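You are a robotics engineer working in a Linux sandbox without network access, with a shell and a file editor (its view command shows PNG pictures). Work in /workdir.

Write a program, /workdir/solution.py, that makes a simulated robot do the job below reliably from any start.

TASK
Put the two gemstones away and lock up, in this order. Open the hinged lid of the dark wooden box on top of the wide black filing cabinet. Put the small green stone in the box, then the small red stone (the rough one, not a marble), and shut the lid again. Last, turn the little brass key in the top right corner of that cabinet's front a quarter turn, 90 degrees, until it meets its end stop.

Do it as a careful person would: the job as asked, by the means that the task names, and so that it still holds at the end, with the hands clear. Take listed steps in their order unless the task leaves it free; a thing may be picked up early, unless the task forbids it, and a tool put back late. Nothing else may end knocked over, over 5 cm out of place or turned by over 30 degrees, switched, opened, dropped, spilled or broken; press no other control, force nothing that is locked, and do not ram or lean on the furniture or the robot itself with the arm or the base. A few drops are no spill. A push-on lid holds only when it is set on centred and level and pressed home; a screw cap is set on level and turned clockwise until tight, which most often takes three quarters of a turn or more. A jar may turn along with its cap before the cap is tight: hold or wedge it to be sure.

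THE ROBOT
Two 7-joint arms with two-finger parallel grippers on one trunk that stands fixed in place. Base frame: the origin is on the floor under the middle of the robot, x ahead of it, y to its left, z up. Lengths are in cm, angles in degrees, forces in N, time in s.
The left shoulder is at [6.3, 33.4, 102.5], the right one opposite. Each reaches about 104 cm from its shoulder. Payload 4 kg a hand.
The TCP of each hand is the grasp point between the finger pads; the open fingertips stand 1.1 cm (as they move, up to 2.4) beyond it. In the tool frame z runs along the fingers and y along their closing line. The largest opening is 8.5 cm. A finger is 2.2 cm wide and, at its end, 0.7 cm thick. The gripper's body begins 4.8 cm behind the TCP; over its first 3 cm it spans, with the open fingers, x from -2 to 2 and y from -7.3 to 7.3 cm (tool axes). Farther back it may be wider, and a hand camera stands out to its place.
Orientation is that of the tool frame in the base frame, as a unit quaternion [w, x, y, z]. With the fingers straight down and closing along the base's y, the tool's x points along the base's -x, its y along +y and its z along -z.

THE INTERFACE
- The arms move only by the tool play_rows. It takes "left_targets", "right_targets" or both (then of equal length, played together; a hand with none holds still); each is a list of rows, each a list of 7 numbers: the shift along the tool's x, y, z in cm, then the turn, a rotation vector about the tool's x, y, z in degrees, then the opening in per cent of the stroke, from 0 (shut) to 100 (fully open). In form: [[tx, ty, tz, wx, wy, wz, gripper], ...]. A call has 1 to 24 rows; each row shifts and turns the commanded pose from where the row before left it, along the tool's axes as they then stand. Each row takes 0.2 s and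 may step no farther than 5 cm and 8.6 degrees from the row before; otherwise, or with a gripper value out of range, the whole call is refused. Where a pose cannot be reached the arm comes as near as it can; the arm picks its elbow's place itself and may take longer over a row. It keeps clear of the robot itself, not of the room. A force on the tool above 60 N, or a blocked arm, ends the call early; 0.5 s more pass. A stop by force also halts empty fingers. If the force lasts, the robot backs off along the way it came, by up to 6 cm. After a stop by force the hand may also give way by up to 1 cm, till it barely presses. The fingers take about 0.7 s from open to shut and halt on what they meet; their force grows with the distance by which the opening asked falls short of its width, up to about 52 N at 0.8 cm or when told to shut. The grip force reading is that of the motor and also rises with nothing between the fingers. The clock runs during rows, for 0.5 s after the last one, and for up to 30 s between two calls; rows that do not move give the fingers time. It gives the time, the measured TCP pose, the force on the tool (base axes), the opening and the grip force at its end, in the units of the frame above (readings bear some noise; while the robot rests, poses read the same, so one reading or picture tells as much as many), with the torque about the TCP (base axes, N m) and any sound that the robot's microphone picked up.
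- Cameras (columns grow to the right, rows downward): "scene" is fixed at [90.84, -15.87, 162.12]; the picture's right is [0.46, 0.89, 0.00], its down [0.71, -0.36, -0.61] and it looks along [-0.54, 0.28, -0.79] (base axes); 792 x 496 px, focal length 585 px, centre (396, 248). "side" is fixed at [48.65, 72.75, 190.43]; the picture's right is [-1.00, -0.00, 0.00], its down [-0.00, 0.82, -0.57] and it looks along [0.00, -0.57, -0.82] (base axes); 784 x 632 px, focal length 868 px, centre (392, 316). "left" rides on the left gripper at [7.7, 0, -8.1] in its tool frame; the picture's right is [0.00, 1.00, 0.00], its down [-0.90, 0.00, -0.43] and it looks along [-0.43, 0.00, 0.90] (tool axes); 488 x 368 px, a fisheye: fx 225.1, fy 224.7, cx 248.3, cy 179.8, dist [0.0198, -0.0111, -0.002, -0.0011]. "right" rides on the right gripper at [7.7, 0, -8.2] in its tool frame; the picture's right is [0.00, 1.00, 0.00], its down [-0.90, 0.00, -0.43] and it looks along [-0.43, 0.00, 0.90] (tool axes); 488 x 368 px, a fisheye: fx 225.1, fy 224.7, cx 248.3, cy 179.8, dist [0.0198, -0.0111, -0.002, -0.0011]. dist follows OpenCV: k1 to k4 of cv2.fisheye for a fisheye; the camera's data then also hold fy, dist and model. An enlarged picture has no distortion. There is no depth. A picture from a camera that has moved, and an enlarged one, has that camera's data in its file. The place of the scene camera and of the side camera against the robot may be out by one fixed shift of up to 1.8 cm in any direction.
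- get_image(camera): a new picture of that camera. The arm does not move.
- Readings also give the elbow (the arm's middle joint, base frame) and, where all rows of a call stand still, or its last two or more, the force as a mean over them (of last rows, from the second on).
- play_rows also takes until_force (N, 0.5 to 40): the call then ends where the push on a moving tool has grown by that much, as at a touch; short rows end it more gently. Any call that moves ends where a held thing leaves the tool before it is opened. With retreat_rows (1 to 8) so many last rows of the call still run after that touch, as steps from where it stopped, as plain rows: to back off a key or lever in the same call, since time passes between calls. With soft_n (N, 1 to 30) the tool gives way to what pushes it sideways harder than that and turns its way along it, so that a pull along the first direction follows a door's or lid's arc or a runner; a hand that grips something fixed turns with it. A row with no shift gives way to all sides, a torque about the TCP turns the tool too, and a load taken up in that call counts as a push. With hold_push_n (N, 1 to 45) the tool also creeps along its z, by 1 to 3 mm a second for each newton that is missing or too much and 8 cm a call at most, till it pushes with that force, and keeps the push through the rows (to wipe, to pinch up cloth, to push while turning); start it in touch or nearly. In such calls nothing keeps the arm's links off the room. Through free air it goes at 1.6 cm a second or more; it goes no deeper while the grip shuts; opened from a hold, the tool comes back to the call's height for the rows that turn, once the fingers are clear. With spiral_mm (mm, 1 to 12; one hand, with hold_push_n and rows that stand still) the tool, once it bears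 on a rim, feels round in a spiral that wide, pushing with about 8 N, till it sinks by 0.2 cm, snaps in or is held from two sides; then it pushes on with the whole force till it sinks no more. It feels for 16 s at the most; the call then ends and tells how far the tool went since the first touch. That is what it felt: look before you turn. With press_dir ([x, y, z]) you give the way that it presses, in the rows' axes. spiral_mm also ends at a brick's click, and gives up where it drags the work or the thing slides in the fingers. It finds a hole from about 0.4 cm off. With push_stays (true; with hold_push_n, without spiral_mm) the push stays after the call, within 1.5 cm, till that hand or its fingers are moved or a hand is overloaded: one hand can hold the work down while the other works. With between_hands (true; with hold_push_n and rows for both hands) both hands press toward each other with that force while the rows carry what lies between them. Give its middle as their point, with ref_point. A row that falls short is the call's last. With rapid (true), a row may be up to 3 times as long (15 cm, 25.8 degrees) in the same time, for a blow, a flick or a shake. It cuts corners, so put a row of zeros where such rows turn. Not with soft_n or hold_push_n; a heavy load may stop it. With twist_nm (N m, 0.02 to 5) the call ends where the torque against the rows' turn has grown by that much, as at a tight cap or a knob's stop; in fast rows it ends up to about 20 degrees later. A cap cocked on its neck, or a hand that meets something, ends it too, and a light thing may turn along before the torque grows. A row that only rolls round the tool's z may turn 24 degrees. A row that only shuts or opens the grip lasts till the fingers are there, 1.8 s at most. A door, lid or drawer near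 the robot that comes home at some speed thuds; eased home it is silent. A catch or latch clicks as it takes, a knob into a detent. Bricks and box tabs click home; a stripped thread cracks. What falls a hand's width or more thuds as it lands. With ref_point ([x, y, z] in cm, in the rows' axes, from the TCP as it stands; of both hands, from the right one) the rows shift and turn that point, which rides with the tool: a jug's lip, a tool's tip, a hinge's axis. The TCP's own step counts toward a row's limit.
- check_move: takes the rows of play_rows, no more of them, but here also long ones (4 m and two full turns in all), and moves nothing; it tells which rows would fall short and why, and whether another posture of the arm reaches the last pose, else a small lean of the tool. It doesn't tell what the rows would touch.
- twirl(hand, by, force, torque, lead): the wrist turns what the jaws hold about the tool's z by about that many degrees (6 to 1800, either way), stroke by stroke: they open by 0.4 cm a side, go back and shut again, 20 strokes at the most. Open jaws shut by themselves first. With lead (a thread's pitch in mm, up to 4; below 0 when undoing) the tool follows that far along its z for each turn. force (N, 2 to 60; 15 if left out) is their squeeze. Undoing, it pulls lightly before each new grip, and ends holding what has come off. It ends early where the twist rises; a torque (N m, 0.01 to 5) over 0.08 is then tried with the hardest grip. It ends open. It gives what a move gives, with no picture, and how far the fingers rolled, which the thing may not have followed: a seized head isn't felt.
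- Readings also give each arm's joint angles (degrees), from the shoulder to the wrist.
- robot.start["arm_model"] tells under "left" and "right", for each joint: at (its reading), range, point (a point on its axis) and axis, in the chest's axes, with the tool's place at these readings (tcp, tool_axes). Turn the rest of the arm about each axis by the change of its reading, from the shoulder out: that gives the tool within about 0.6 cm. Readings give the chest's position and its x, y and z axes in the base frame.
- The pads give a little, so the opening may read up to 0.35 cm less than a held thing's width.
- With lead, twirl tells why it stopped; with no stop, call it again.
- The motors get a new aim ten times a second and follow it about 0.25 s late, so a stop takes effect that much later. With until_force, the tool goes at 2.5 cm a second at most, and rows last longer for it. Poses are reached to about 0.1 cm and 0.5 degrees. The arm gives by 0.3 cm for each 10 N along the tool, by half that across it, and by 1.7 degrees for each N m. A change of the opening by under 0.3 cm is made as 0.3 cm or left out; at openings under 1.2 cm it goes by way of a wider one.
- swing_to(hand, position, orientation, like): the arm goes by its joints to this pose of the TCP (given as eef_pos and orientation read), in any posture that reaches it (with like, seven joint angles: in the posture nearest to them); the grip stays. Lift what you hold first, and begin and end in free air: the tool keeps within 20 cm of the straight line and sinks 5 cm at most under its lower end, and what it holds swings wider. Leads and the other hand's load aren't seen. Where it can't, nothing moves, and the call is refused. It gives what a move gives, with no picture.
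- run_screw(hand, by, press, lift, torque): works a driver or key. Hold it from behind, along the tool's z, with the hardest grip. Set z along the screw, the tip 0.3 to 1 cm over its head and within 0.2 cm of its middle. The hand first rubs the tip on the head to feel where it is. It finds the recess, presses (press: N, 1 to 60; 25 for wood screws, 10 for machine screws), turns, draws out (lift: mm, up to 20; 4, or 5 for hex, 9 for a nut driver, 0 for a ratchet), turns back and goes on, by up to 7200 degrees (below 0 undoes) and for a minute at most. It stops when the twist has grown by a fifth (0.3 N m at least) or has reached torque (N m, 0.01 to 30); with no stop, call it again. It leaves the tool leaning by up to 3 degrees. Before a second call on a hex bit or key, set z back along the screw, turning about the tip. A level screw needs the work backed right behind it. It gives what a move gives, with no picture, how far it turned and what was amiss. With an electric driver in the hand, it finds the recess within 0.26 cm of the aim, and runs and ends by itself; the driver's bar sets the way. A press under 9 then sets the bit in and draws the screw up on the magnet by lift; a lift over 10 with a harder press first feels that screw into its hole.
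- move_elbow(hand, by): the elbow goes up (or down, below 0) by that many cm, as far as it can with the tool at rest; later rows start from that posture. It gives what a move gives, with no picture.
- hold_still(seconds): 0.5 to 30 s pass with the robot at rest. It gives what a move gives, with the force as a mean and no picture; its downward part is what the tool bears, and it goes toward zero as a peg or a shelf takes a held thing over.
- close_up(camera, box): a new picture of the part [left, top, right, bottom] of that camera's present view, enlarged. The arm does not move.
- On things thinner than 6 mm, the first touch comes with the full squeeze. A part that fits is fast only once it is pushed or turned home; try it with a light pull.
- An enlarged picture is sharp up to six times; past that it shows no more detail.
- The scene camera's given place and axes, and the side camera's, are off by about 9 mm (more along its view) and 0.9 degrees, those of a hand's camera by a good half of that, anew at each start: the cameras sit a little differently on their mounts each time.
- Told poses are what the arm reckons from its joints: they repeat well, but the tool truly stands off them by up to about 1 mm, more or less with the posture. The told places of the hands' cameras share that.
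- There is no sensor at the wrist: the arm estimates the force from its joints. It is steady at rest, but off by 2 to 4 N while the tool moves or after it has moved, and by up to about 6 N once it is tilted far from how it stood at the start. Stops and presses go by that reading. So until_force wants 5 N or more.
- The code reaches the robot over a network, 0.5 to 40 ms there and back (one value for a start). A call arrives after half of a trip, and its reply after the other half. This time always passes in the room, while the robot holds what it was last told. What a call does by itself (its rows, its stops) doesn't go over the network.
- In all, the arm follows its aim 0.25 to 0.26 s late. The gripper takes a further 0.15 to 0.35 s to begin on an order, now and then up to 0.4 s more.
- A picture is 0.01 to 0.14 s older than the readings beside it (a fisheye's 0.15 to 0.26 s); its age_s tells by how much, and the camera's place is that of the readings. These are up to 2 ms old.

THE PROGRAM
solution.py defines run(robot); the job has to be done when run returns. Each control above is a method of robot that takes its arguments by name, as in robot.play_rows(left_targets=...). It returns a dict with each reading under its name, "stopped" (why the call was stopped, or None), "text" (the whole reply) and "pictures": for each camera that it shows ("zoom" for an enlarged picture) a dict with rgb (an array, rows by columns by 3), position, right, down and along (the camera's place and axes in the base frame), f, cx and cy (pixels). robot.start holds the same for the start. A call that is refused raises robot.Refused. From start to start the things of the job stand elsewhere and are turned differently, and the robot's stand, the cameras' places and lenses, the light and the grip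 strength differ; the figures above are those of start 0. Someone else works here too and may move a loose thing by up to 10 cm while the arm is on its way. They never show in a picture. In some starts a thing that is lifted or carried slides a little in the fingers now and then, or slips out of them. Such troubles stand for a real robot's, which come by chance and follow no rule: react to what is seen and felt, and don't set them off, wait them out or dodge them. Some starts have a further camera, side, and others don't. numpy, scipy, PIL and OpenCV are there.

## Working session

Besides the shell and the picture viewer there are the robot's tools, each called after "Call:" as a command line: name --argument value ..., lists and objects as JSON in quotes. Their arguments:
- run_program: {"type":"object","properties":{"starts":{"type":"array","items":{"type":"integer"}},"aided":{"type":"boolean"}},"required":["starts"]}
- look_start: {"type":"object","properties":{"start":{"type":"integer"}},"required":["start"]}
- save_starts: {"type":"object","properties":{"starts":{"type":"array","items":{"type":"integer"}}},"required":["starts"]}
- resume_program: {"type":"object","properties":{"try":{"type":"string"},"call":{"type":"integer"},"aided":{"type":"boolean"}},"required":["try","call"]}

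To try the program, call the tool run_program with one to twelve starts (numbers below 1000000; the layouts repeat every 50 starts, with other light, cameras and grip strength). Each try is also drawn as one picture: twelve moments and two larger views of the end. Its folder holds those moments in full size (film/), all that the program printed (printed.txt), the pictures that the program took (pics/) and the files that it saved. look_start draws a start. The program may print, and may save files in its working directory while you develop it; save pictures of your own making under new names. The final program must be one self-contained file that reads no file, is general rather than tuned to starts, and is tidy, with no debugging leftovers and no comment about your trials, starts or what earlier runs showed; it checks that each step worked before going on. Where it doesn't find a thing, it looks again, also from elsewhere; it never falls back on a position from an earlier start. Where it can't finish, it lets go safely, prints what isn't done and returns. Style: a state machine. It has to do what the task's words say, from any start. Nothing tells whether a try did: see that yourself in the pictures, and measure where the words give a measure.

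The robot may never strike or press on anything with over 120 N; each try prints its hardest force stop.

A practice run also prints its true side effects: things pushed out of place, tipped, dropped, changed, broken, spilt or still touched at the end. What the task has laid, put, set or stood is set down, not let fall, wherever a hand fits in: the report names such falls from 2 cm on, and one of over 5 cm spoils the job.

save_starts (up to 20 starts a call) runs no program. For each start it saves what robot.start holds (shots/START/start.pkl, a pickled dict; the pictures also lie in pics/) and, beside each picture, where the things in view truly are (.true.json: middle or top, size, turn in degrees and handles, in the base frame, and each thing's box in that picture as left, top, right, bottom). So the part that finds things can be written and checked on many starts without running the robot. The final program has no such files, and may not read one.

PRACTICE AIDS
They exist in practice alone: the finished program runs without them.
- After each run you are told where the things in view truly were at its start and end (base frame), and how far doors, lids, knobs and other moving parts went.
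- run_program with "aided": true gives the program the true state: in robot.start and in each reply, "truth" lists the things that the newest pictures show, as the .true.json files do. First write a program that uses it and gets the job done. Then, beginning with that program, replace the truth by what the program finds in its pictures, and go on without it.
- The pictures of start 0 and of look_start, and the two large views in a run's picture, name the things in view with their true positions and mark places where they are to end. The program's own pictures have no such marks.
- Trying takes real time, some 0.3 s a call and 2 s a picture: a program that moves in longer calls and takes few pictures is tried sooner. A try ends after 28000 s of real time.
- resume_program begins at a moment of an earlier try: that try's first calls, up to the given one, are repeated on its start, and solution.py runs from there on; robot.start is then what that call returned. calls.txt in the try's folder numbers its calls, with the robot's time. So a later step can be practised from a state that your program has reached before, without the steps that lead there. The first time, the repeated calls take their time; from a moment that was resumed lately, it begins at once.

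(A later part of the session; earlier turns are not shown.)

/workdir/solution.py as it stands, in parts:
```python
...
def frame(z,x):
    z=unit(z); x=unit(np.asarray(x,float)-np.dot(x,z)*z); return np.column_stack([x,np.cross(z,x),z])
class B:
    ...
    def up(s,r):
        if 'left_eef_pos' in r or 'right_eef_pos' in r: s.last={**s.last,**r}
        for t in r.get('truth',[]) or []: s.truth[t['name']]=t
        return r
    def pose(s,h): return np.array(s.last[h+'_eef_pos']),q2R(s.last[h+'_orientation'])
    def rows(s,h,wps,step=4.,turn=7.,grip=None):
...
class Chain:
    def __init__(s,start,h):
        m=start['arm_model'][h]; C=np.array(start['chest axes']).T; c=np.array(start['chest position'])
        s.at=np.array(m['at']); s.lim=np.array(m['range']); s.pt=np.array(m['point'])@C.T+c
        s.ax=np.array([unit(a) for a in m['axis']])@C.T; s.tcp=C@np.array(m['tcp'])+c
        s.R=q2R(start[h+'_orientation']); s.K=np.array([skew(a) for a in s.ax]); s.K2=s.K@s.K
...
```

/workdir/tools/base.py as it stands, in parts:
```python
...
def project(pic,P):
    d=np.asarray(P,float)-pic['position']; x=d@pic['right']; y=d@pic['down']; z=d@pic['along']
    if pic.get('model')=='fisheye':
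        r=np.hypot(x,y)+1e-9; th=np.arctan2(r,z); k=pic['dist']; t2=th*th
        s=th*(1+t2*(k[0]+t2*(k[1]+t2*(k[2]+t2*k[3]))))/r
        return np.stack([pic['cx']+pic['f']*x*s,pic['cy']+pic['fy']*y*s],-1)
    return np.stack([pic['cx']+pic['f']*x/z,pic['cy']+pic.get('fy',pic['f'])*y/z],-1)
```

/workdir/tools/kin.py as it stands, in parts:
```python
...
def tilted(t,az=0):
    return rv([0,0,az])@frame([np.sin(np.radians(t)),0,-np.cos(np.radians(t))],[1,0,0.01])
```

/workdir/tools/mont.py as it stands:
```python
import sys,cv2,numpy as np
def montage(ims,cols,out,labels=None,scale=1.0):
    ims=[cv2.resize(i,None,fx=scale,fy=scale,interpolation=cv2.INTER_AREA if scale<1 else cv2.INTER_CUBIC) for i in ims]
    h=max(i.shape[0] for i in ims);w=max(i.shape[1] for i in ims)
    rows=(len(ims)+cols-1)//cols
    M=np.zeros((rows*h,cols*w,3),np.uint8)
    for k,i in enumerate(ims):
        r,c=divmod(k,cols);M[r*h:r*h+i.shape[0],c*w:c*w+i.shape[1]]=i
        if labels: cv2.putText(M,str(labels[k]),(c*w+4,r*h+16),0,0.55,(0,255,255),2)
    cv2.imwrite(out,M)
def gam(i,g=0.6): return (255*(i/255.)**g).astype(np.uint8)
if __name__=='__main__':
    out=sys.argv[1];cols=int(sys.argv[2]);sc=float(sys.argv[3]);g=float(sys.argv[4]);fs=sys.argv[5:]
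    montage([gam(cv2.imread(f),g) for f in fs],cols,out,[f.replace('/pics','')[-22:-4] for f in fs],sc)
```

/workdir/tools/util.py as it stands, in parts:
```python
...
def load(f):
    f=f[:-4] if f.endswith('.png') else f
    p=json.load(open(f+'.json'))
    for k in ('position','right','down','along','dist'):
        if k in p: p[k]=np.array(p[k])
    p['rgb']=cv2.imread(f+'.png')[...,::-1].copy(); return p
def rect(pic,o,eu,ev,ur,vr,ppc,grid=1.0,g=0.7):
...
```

View /workdir/view/m1.png

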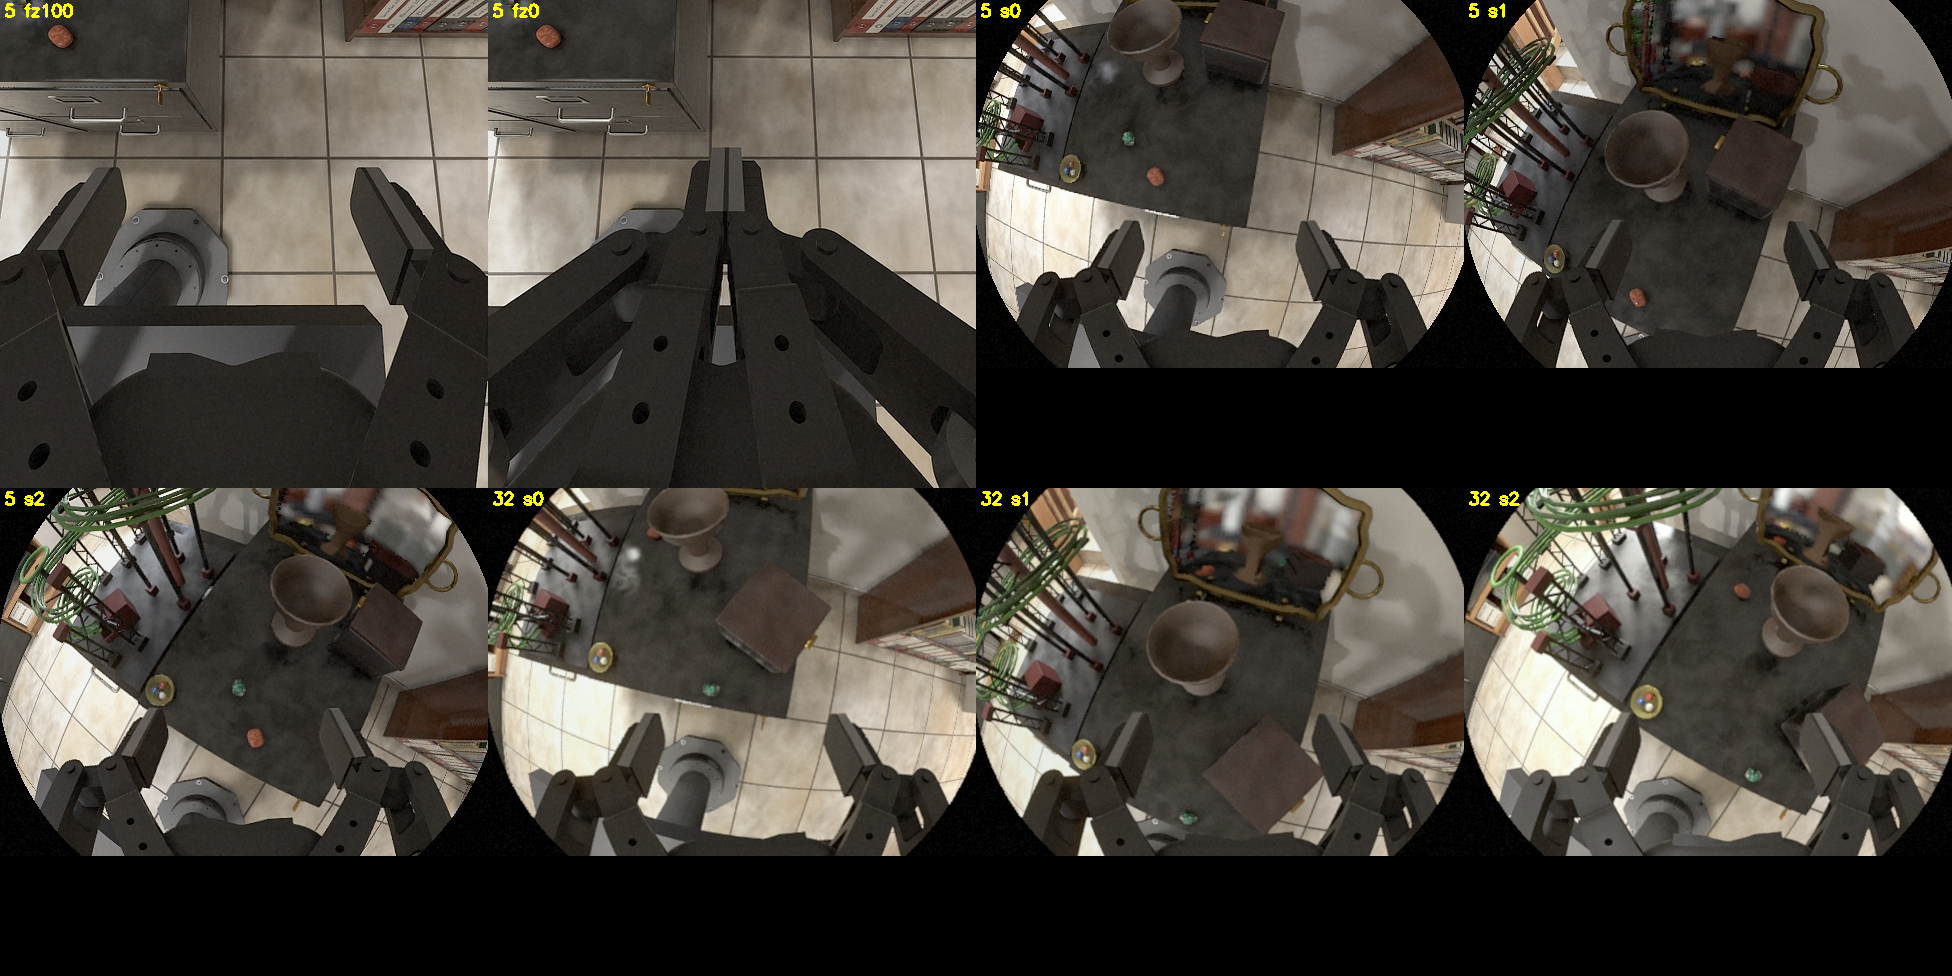

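```bash
cd /workdir
cat >> tools/util.py <<'E'
import glob,pickle
def truth(i):
    T={}
    for f in glob.glob(f'/workdir/shots/{i%50}/pics/*.true.json'):
        for t in json.load(open(f))['things']: T[t['name']]=t
    return T
E
python3 - <<'E'
import sys; sys.path.insert(0,'tools')
from util import *
xs=np.arange(-20,75,1.);ys=np.arange(-50,85,1.);zs=np.arange(72,136,1.5)
G=np.stack(np.meshgrid(xs,ys,zs,indexing='ij'),-1).astype(np.float32)
cnt=np.zeros(G.shape[:3]);gr=cnt.copy();rd=cnt.copy()
for i in range(40):
    key=np.array(truth(i)['filing cabinet key']['pivot'])*[1,1,0]
    for c in('scene','side','left','right'):
        p=load(f'shots/{i}/pics/000_{c}'); im=cv2.GaussianBlur(p['rgb'].astype(np.float32),(0,0),1)+3
        g=cv2.dilate(((im[...,1]>1.15*im[...,0])&(im[...,1]>1.3*im[...,2])).astype(np.uint8),np.ones((9,9)) if c[0]=='s' else np.ones((3,3)))
        r=((im[...,0]>1.35*im[...,1])).astype(np.uint8)
        uv=project(p,G+key); H,W=g.shape; ok=(uv[...,0]>0)&(uv[...,0]<W-1)&(uv[...,1]>0)&(uv[...,1]<(H-1 if c[0]=='s' else 250))&((G+key-p['position'])@p['along']>5)
        u=np.clip(uv[...,0],0,W-1).astype(int);v=np.clip(uv[...,1],0,H-1).astype(int)
        cnt+=ok;gr+=ok*g[v,u];rd+=ok*r[v,u]
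m=(gr/(cnt+3)>0.62)
for k,z in enumerate(zs):
    if k%2==0 and m[...,k].sum()>3:
        a=np.argwhere(m[...,k]); j=a[:,1].argmin(); print('green z',z,'x',xs[a[:,0].min()],xs[a[:,0].max()],'y',ys[a[:,1].min()],ys[a[:,1].max()],'ymin at x',xs[a[j,0]])
M=pickle.load(open('runs/007_start5/meta.pkl','rb')); key=np.array([50.5,-13.5,0])
V={m['tag']:m['pic'] for m in M}
ims=[rect(V[t],key+[0,0,z],[0,-1,0],[-1,0,0],(-70,50),(-70,20),5,10) for t,z in(('s0',72),('s1',72),('s2',72))]
montage(ims,3,'view/m1.png')
E
```

```text
green z 87.0 x 30.0 43.0 y 78.0 84.0 ymin at x 43.0
green z 90.0 x 4.0 42.0 y 68.0 83.0 ymin at x 4.0
green z 93.0 x 11.0 43.0 y 68.0 81.0 ymin at x 29.0
green z 96.0 x 9.0 45.0 y 60.0 77.0 ymin at x 44.0
green z 99.0 x 8.0 44.0 y 54.0 84.0 ymin at x 43.0
green z 102.0 x 9.0 41.0 y 38.0 82.0 ymin at x 29.0
green z 105.0 x 17.0 35.0 y 36.0 76.0 ymin at x 29.0
green z 108.0 x 16.0 44.0 y 37.0 78.0 ymin at x 25.0
green z 111.0 x 15.0 43.0 y 43.0 78.0 ymin at x 25.0
green z 114.0 x 16.0 43.0 y 39.0 75.0 ymin at x 32.0
green z 117.0 x 14.0 38.0 y 37.0 78.0 ymin at x 29.0
green z 120.0 x 17.0 30.0 y 40.0 63.0 ymin at x 25.0
green z 123.0 x 17.0 26.0 y 45.0 75.0 ymin at x 22.0
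green z 126.0 x 21.0 26.0 y 51.0 64.0 ymin at x 23.0
green z 129.0 x 11.0 19.0 y 58.0 73.0 ymin at x 16.0
green z 132.0 x 14.0 17.0 y 63.0 72.0 ymin at x 15.0
green z 135.0 x 13.0 15.0 y 72.0 75.0 ymin at x 14.0
```

View /workdir/view/m1.png

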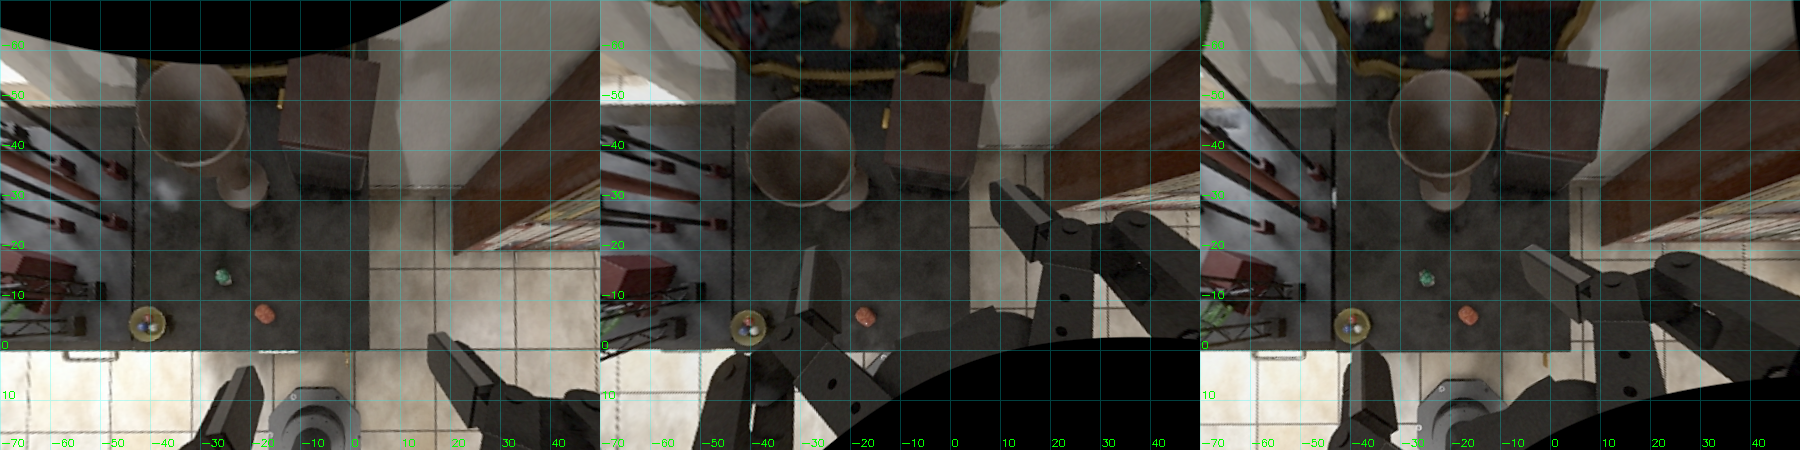

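```bash
cd /workdir; python3 - <<'E'
import sys; sys.path.insert(0,'tools')
from util import *
xs=np.arange(-5,60,.7);ys=np.arange(25,90,.7);zs=np.arange(72,136,.7)
G=np.stack(np.meshgrid(xs,ys,zs,indexing='ij'),-1).astype(np.float32)
cnt=np.zeros(G.shape[:3],np.float32);gr=cnt.copy()
for i in range(40):
    key=(np.array(truth(i)['filing cabinet key']['pivot'])*[1,1,0]).astype(np.float32)
    for c in('scene','side'):
        p=load(f'shots/{i}/pics/000_{c}'); im=cv2.GaussianBlur(p['rgb'].astype(np.float32),(0,0),1)+3
        g=cv2.dilate(((im[...,1]>1.12*im[...,0])&(im[...,1]>1.3*im[...,2])).astype(np.uint8),np.ones((15,15)))
        uv=project(p,G+key); H,W=g.shape; ok=(uv[...,0]>0)&(uv[...,0]<W-1)&(uv[...,1]>0)&(uv[...,1]<H-1)&((G+key-p['position'])@p['along']>5)
        u=np.clip(uv[...,0],0,W-1).astype(int);v=np.clip(uv[...,1],0,H-1).astype(int)
        cnt+=ok;gr+=ok*g[v,u]
f=gr/(cnt+2)
import matplotlib; 
E
python3 - <<'E'
import sys; sys.path.insert(0,'/workdir/tools')
from util import *
ims=[]
for i,c in((1,'scene'),(5,'side'),(7,'scene')):
    p=load(f'/workdir/shots/{i}/pics/000_{c}'); key=np.array(truth(i)['filing cabinet key']['pivot'])*[1,1,0]
    im=gam(p['rgb'][...,::-1],.7).copy(); a=np.linspace(0,6.28,60)
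    for (cx,cy,r,z,col) in((29,50.5,13.5,104,(0,0,255)),(29,50.5,13.5,118,(255,0,255)),(33.5,20.5,7,89.2,(255,255,0))):
        P=key+np.stack([cx+r*np.cos(a),cy+r*np.sin(a),a*0+z],1)
        cv2.polylines(im,[project(p,P).astype(np.int32)],True,col,1)
    ims.append(im)
montage(ims,3,'/workdir/view/m1.png',None,.8)
E
```

```text
Traceback (most recent call last):
  File "<stdin>", line 15, in <module>
ModuleNotFoundError: No module named 'matplotlib'
```

View /workdir/view/m1.png

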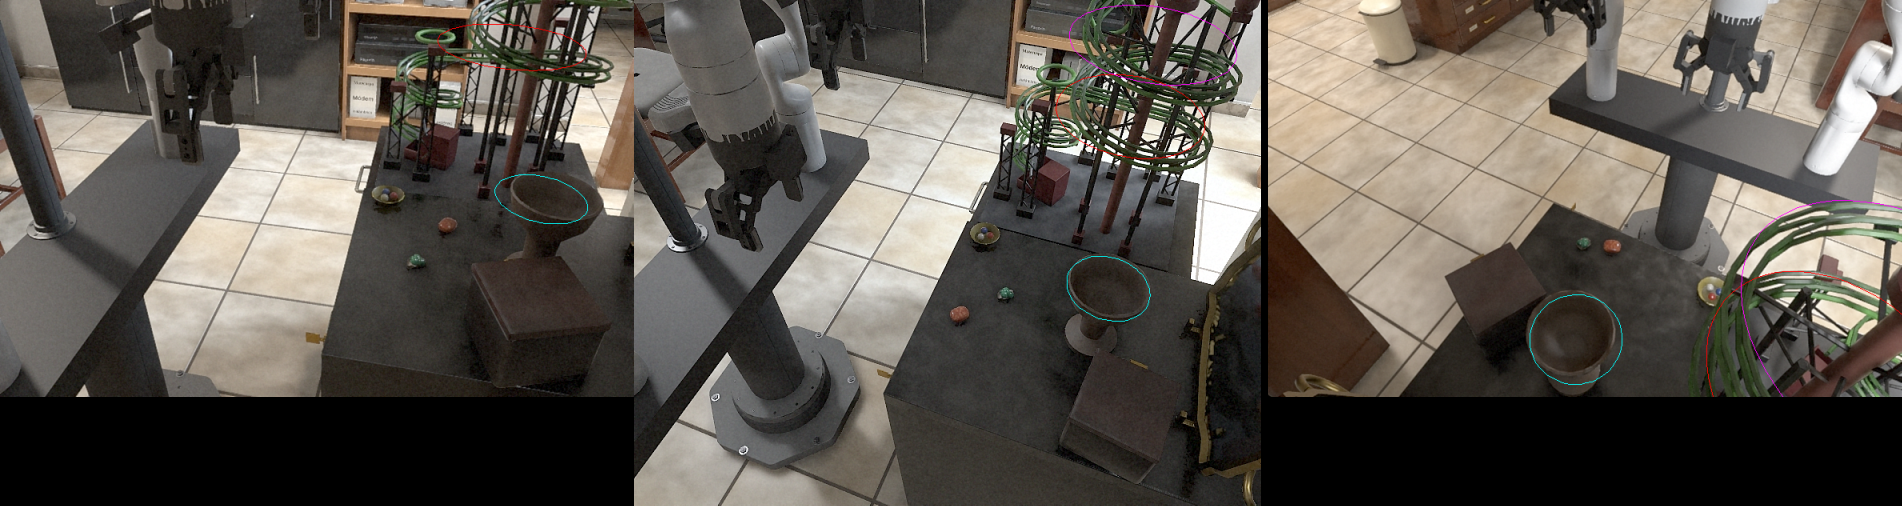

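```bash
cd /workdir
mkdir -p src; cat > src/10_geometry.py <<'E'
"""Puts the two gemstones into the keepsake box, shuts its lid and turns the cabinet's key.

Lengths are in cm and angles in degrees; poses are 4 x 4 matrices in the base frame.
The file has five parts: geometry, planning, vision, the arms, and the job's state machine.
"""
import itertools
from collections import Counter
from dataclasses import dataclass, field, replace

import cv2
import numpy as np
from scipy.optimize import least_squares
from scipy.spatial import cKDTree
from scipy.spatial.transform import Rotation

X, Y, Z = np.eye(3)

# Sizes of the things. Where they stand is always found in the pictures.
BOX_HALF, BOX_HEIGHT, BOX_WALL, BOX_FLOOR = 7.0, 10.0, 0.6, 0.75
HINGE = np.array([-7.0, 0.0, 10.1])                  # in the box's frame, whose x points to the tab
LID_MIDDLE, LID_HALF = np.array([7.0, 0.0, 0.7]), np.array([7.15, 7.15, 0.7])    # in the lid's frame
TAB_MIDDLE, TAB_HALF = np.array([14.7, 0.0, 0.4]), np.array([0.5, 1.5, 0.25])
CABINET_DEPTH, CABINET_WIDTH, TRAY_DEPTH = 62.0, 47.0, 11.0
BOW_OUT, BOW_HALF = 2.0, np.array([1.1, 0.15, 1.1])
GOBLET_PROFILE = ((0.0, 2.0, 4.9), (2.0, 8.5, 3.0), (8.5, 11.0, 4.6), (11.0, 13.5, 6.1), (13.5, 17.3, 7.0))
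DISH_RADIUS, DISH_HEIGHT = 3.8, 2.3
STONE_HEIGHT = 1.85

# The robot.
STROKE, PAD_HALF_WIDTH, PAD_THICKNESS, PAD_LENGTH = 8.52, 1.1, 0.65, 3.75
WRIST_BACK, WRIST_REACH = 31.0, 72.7


class Trouble(Exception):
    """A step did not work out; the state machine decides what to do about it."""


# ---------------------------------------------------------------- geometry

def unit(v):
    return v / np.linalg.norm(v, axis=-1, keepdims=True)


def shift(offset):
    offset = np.asarray(offset, float)
    pose = np.tile(np.eye(4), offset.shape[:-1] + (1, 1))
    pose[..., :3, 3] = offset
    return pose


def spin(axis, degrees):
    vectors = np.radians(degrees)[..., None] * axis
    pose = shift(np.zeros(vectors.shape))
    pose[..., :3, :3] = Rotation.from_rotvec(vectors.reshape(-1, 3)).as_matrix().reshape(vectors.shape + (3,))
    return pose


def along(axis, lengths):
    return shift(np.asarray(lengths, float)[..., None] * axis)


def place_of(pose):
    return pose[..., :3, 3]


def apply(pose, points):
    """Carries points from the pose's own frame into the outer one."""
    points = np.asarray(points)
    if points.ndim == 1:
        return pose[..., :3, :3] @ points + place_of(pose)
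    return points @ np.swapaxes(pose[..., :3, :3], -1, -2) + place_of(pose)[..., None, :]


def turn_between(a, b):
    """The rotation vector from pose a to pose b, in a's axes."""
    return Rotation.from_matrix(a[:3, :3].T @ b[:3, :3]).as_rotvec(degrees=True)


def grid(*axes):
    return [values.ravel() for values in np.meshgrid(*axes, indexing="ij")]


def hand_down(heading, tilt):
    """Fingers down with the camera towards heading, then tipped towards it by tilt."""
    return spin(Z, heading) @ spin(Y, -np.asarray(tilt, float)) @ spin(X, 180.0)


def outside(excess):
    """Signed distance from how far a point exceeds a solid along each of its axes."""
    return np.sqrt(sum(np.maximum(e, 0) ** 2 for e in excess)) + np.minimum(np.maximum.reduce(excess), 0)


@dataclass
class Block:
    frame: np.ndarray
    half: np.ndarray

    def local(self, points):
        return (points - place_of(self.frame)) @ self.frame[:3, :3]

    def distance(self, points):
        return outside(list(np.moveaxis(np.abs(self.local(points)) - self.half, -1, 0)))

    def hides(self, points, eye):
        """Whether the block lies between the eye and each point."""
        start = self.local(eye)
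        span = self.local(points) - start + 1e-9
        low, high = (-self.half - start) / span, (self.half - start) / span
        enter, leave = np.minimum(low, high).max(-1), np.maximum(low, high).min(-1)
        return (enter < leave) & (enter < 1) & (leave > 0)


class Walls(Block):
    """The four walls of an open box."""

    def distance(self, points):
        x, y, z = np.moveaxis(np.abs(self.local(points)) - self.half, -1, 0)
        ring = outside([x + 1.4, y + 1.4]) - 1.4
        return outside([np.abs(ring + BOX_WALL / 2) - BOX_WALL / 2, z])


@dataclass
class Column:
    foot: np.ndarray
    height: float
    radius: float

    def distance(self, points):
        x, y, z = np.moveaxis(points - self.foot, -1, 0)
        return outside([np.hypot(x, y) - self.radius, np.abs(z - self.height / 2) - self.height / 2])


class Cloud:
    """Balls of one size round a set of points."""

    def __init__(self, points, radius):
        self.tree, self.radius = cKDTree(points), radius

    def distance(self, points):
        return np.minimum(self.tree.query(points, distance_upper_bound=self.radius + 12)[0], 99) - self.radius


def block_between(frame, low, high):
    low, high = np.array(low, float), np.array(high, float)
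    return Block(frame @ shift((low + high) / 2), (high - low) / 2)


def clearance(centres, radii, solids):
    """The least distance between balls (on the last axis but one) and solids."""
    least = np.full(centres.shape[:-2], 99.0)
    for solid in solids:
        least = np.minimum(least, (solid.distance(centres) - radii).min(-1))
    return least


@dataclass
class Box:
    frame: np.ndarray       # on the cabinet's top under the box's middle, x towards the tab
    angle: float = 0.0      # of the lid

    def lid_frame(self, angle=None):
        return self.frame @ shift(HINGE) @ spin(Y, -np.asarray(self.angle if angle is None else angle, float))

    def lid(self):
        return Block(self.lid_frame() @ shift(LID_MIDDLE), LID_HALF)

    def tab(self):
        return Block(self.lid_frame() @ shift(TAB_MIDDLE), TAB_HALF)

    def body(self, kind=Block):
        return kind(self.frame @ along(Z, BOX_HEIGHT / 2), np.array([BOX_HALF, BOX_HALF, BOX_HEIGHT / 2]))

    def holds(self, point):
        return np.abs(self.body().local(point)[:2]).max() < BOX_HALF - BOX_WALL


@dataclass
class Stone:
    name: str
    length: float
    width: float
    hues: tuple             # the range of its colour on the hue circle
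    middle: np.ndarray = None
    heading: float = 0.0    # of its long side

    def solid(self):
        return Column(self.middle - Z * STONE_HEIGHT / 2, STONE_HEIGHT, self.length / 2)

    def breadth(self, heading):
        off = np.radians(heading - self.heading)
        return np.hypot(self.length * np.cos(off), self.width * np.sin(off))


@dataclass
class Scene:
    """What has been found so far."""
    cabinet: np.ndarray = None      # the top's front right corner, x to the back and y to the left
    box: Box = None
    stones: list = field(default_factory=list)
    clutter: dict = field(default_factory=dict)

    def top(self):
        return self.cabinet[2, 3]

    def furniture(self):
        """The cabinet, and the space behind and beside it that the arms stay out of."""
        if self.cabinet is None:
            return []
        return [block_between(self.cabinet, (0, 0, -100), (CABINET_DEPTH, 120, 0)),
                block_between(self.cabinet, (CABINET_DEPTH - TRAY_DEPTH, -100, -100), (120, 120, 100)),
                block_between(self.cabinet, (2, CABINET_WIDTH + 1, 0), (120, 120, 100)),
                block_between(self.cabinet, (25, -120, -100), (120, -36, 100))]

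    def solids(self, but=(), lid=True, furniture=True):
        found = list(itertools.chain(*self.clutter.values())) + (self.furniture() if furniture else [])
        if self.box:
            found += [self.box.body(Walls)] + ([self.box.lid(), self.box.tab()] if lid else [])
        return found + [s.solid() for s in self.stones if s.middle is not None and s.name not in but]


def link_angle(gap):
    return np.arcsin((gap / 2 - 0.57) / 5.75)


def fingertip(gap):
    """How far the fingertips stand beyond the TCP at this opening."""
    return 5.75 * np.cos(link_angle(gap)) - 3.3


def hand_balls(gap, fingers=True):
    """The hand as balls in the tool's frame: (centres, radii)."""
    y, tip, swing = gap / 2, fingertip(gap), 0.7 - link_angle(gap)
    knuckle = (3.06 + 3.15 * np.cos(swing) + 0.37 * np.sin(swing), 3.15 * np.sin(swing) - 0.37 * np.cos(swing) - 8.35)
    joint = (y + 2.55, tip - 5.1)
    mirrored = [(0.65, (y + 1.0, tip - 4.3), joint, 0.7), (0.5, joint, knuckle, 0.7),
                (1.25, knuckle, (3.06, -8.35), 0.7), (1.3, (y + 0.75, tip - 4.6), (1.32, -7.75), 0.65),
                (0.0, (1.0, -6.3), (2.2, -9.5), 1.7), (1.9, (1.9, -11.3), (1.9, -11.3), 1.3)]
    if fingers:
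        mirrored += [(0.8, (y + 0.33, tip - 0.33), (y + 0.33, tip - PAD_LENGTH), 0.36),
                     (0.0, (y + 0.7, tip - 1.3), (y + 0.7, tip - PAD_LENGTH), 0.7)]
    rods = [((i * x, j * a[0], a[1]), (i * x, j * b[0], b[1]), r)
            for x, a, b, r in mirrored for i in ((1, -1) if x else (1,)) for j in (1, -1)]
    rods += [((-4.85, side, -8.9), (-4.85, side, -11.4), 0.8) for side in (0.8, -0.8)]
    rods += [((8.0, 0, -9.9), (8.0, 0, -9.9), 1.9), ((4.0, 0, -12.1), (6.5, 0, -10.8), 0.8),
             ((6.2, -3, -15.2), (6.2, 3, -15.2), 1.9), ((0, 0, -13.8), (0, 0, -18), 4.0),
             ((0, 0, -22), (0, 0, -26), 4.6)]
    centres, radii = [], []
    for a, b, r in rods:
        count = 1 + int(np.ceil(np.linalg.norm(np.subtract(a, b)) / max(1.3 * r, 0.9)))
        centres.extend(np.linspace(a, b, count))
        radii.extend([r] * count)
    return np.array(centres), np.array(radii)


def hand_clearance(poses, balls, solids):
    return clearance(apply(poses, balls[0]), balls[1], solids)


def pads(gap):
    """The two finger pads as blocks in the tool's frame."""
    half = np.array([PAD_HALF_WIDTH, PAD_THICKNESS / 2, PAD_LENGTH / 2])
    return [Block(shift([0, side * (gap / 2 + half[1]), fingertip(gap) - half[2]]), half) for side in (1, -1)]


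class Chain:
    """The kinematics of one arm, for many postures at once."""

    def __init__(self, start, side):
        model = start["arm_model"][side]
        chest = shift(start["chest position"])
        chest[:3, :3] = np.transpose(start["chest axes"])
        self.zero, self.limits = np.array(model["at"]), np.array(model["range"])
        self.points = apply(chest, np.array(model["point"]))
        self.axes = unit(np.array(model["axis"]) @ chest[:3, :3].T)
        self.crosses = np.array([np.cross(axis, np.eye(3)).T for axis in self.axes])
        self.tool = read_pose(start, side)
        self.shoulder = self.points[1]
        self.trunk = [block_between(chest, (-8, -44, -36), (16, 44, -28)), Column(apply(chest, [-2, 0, -30.]), 100, 6)]

    def forward(self, joints):
        """The tool's poses, and each joint's place and axis."""
        angles = np.radians(joints - self.zero)[..., None, None]
        steps = np.eye(3) + np.sin(angles) * self.crosses + (1 - np.cos(angles)) * (self.crosses @ self.crosses)
        pose = shift(np.zeros(joints.shape[:-1] + (3,)))
        places, axes = [], []
        for j, point in enumerate(self.points):
            places.append(apply(pose, point))
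            axes.append(pose[..., :3, :3] @ self.axes[j])
            pose[..., :3, :3] = pose[..., :3, :3] @ steps[..., j, :, :]
            pose[..., :3, 3] = places[-1] - pose[..., :3, :3] @ point
        return pose @ self.tool, np.stack(places, -2), np.stack(axes, -2)

    def inverse(self, poses, joints, rounds, pull=0.0):
        """Postures near the given ones that reach the poses, and what they miss by.

        With pull, the arm's spare freedom is used to centre its joints and raise its elbow.
        """
        for count in range(rounds + 1):
            tool, places, axes = self.forward(joints)
            twist = Rotation.from_matrix(poses[:, :3, :3] @ np.swapaxes(tool[:, :3, :3], 1, 2)).as_rotvec()
            error = np.concatenate([place_of(poses) - place_of(tool), 25 * twist], 1)
            if count == rounds:
                return joints, np.linalg.norm(error, axis=1)
            rates = np.concatenate([np.cross(axes, place_of(tool)[:, None] - places), 25 * axes], 2)
            wish = np.zeros_like(joints)
            if pull and count < rounds - 5:
                centred = (joints - self.limits.mean(1)) / (np.ptp(self.limits, axis=1) / 2)
                wish = -pull * centred ** 5
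                wish[:, :3] += pull / 100 * np.cross(axes[:, :3], places[:, 3:4] - places[:, :3])[..., 2]
            error = error - np.einsum("nj,njk->nk", wish, rates)
            amounts = np.linalg.solve(np.swapaxes(rates, 1, 2) @ rates + 0.3 * np.eye(6), error[..., None])
            step = np.degrees(wish + (rates @ amounts)[..., 0])
            step *= np.minimum(1, 25 / (np.abs(step).max(1, keepdims=True) + 1e-9))
            joints = np.clip(joints + step, self.limits[:, 0] + 2, self.limits[:, 1] - 2)

    def track(self, paths, joints):
        """The postures along each path, from postures at the paths' beginnings, and the worst miss."""
        postures, worst = [], np.zeros(len(paths))
        for k in range(paths.shape[1]):
            joints, miss = self.inverse(paths[:, k], joints, 5)
            postures.append(joints)
            worst = np.maximum(worst, miss)
        return np.stack(postures, 1), worst

    def margin(self, joints):
        return np.minimum(joints - self.limits[:, 0], self.limits[:, 1] - joints).min(-1)

    def stretch(self, poses):
        """How far the wrist would be beyond its reach."""
        return np.linalg.norm(apply(poses, -WRIST_BACK * Z) - self.shoulder, axis=-1) - WRIST_REACH

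    def link_balls(self, joints):
        """The wrist, the forearm and the outer half of the upper arm as balls."""
        places = self.forward(joints)[1]
        forearm = np.linspace(places[..., 5, :], places[..., 3, :], 8, axis=-2)
        upper = np.linspace(places[..., 3, :], places[..., 2, :], 5, axis=-2)[..., 1:, :]
        return np.concatenate([forearm, upper], -2), np.array([6.0] + [4.8] * 5 + [5.5, 7.0, 5.5, 5, 5, 5])


def read_pose(reply, side):
    pose = shift(reply[side + "_eef_pos"])
    pose[:3, :3] = Rotation.from_quat(np.roll(reply[side + "_orientation"], -1)).as_matrix()
    return pose

E
python3 - <<'E'
import sys; sys.path.insert(0,'/workdir/tools')
from util import *
def back(p,u,v,z):
    d=p['along']+p['right']*(u-p['cx'])/p['f']+p['down']*(v-p['cy'])/p['f']; return (p['position']+d*(z-p['position'][2])/d[2]).round(1)
p=load('/workdir/shots/0/pics/000_scene')
for uv in((33,216),(452,92),(491,137),(55,318),(258,150),(417,132),(113,243)): print(back(p,*uv,74))
# bookshelf near corner on the floor from two views of start 5
M=pickle.load(open('/workdir/runs/007_start5/meta.pkl','rb')); V={m['tag']:m['pic'] for m in M}
c=V['s0']['position']; P=np.array([50.5+19,-13.5-20.5,72]); print('shelf corner rel key',(c+(P-c)*c[2]/(c[2]-72))-[50.5,-13.5,0])
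for i in range(3):
    s=pickle.load(open(f'/workdir/shots/{i}/start.pkl','rb'))
E
```

```text
[ -9.3 -45.4  74. ]
[-5.  48.3 74. ]
[12.6 48.  74. ]
[ 17.3 -44.8  74. ]
[-7.   0.5 74. ]
[ 3.7 34.1 74. ]
[  4.9 -32.6  74. ]
shelf corner rel key [ 37.         -55.11774744   0.        ]
```

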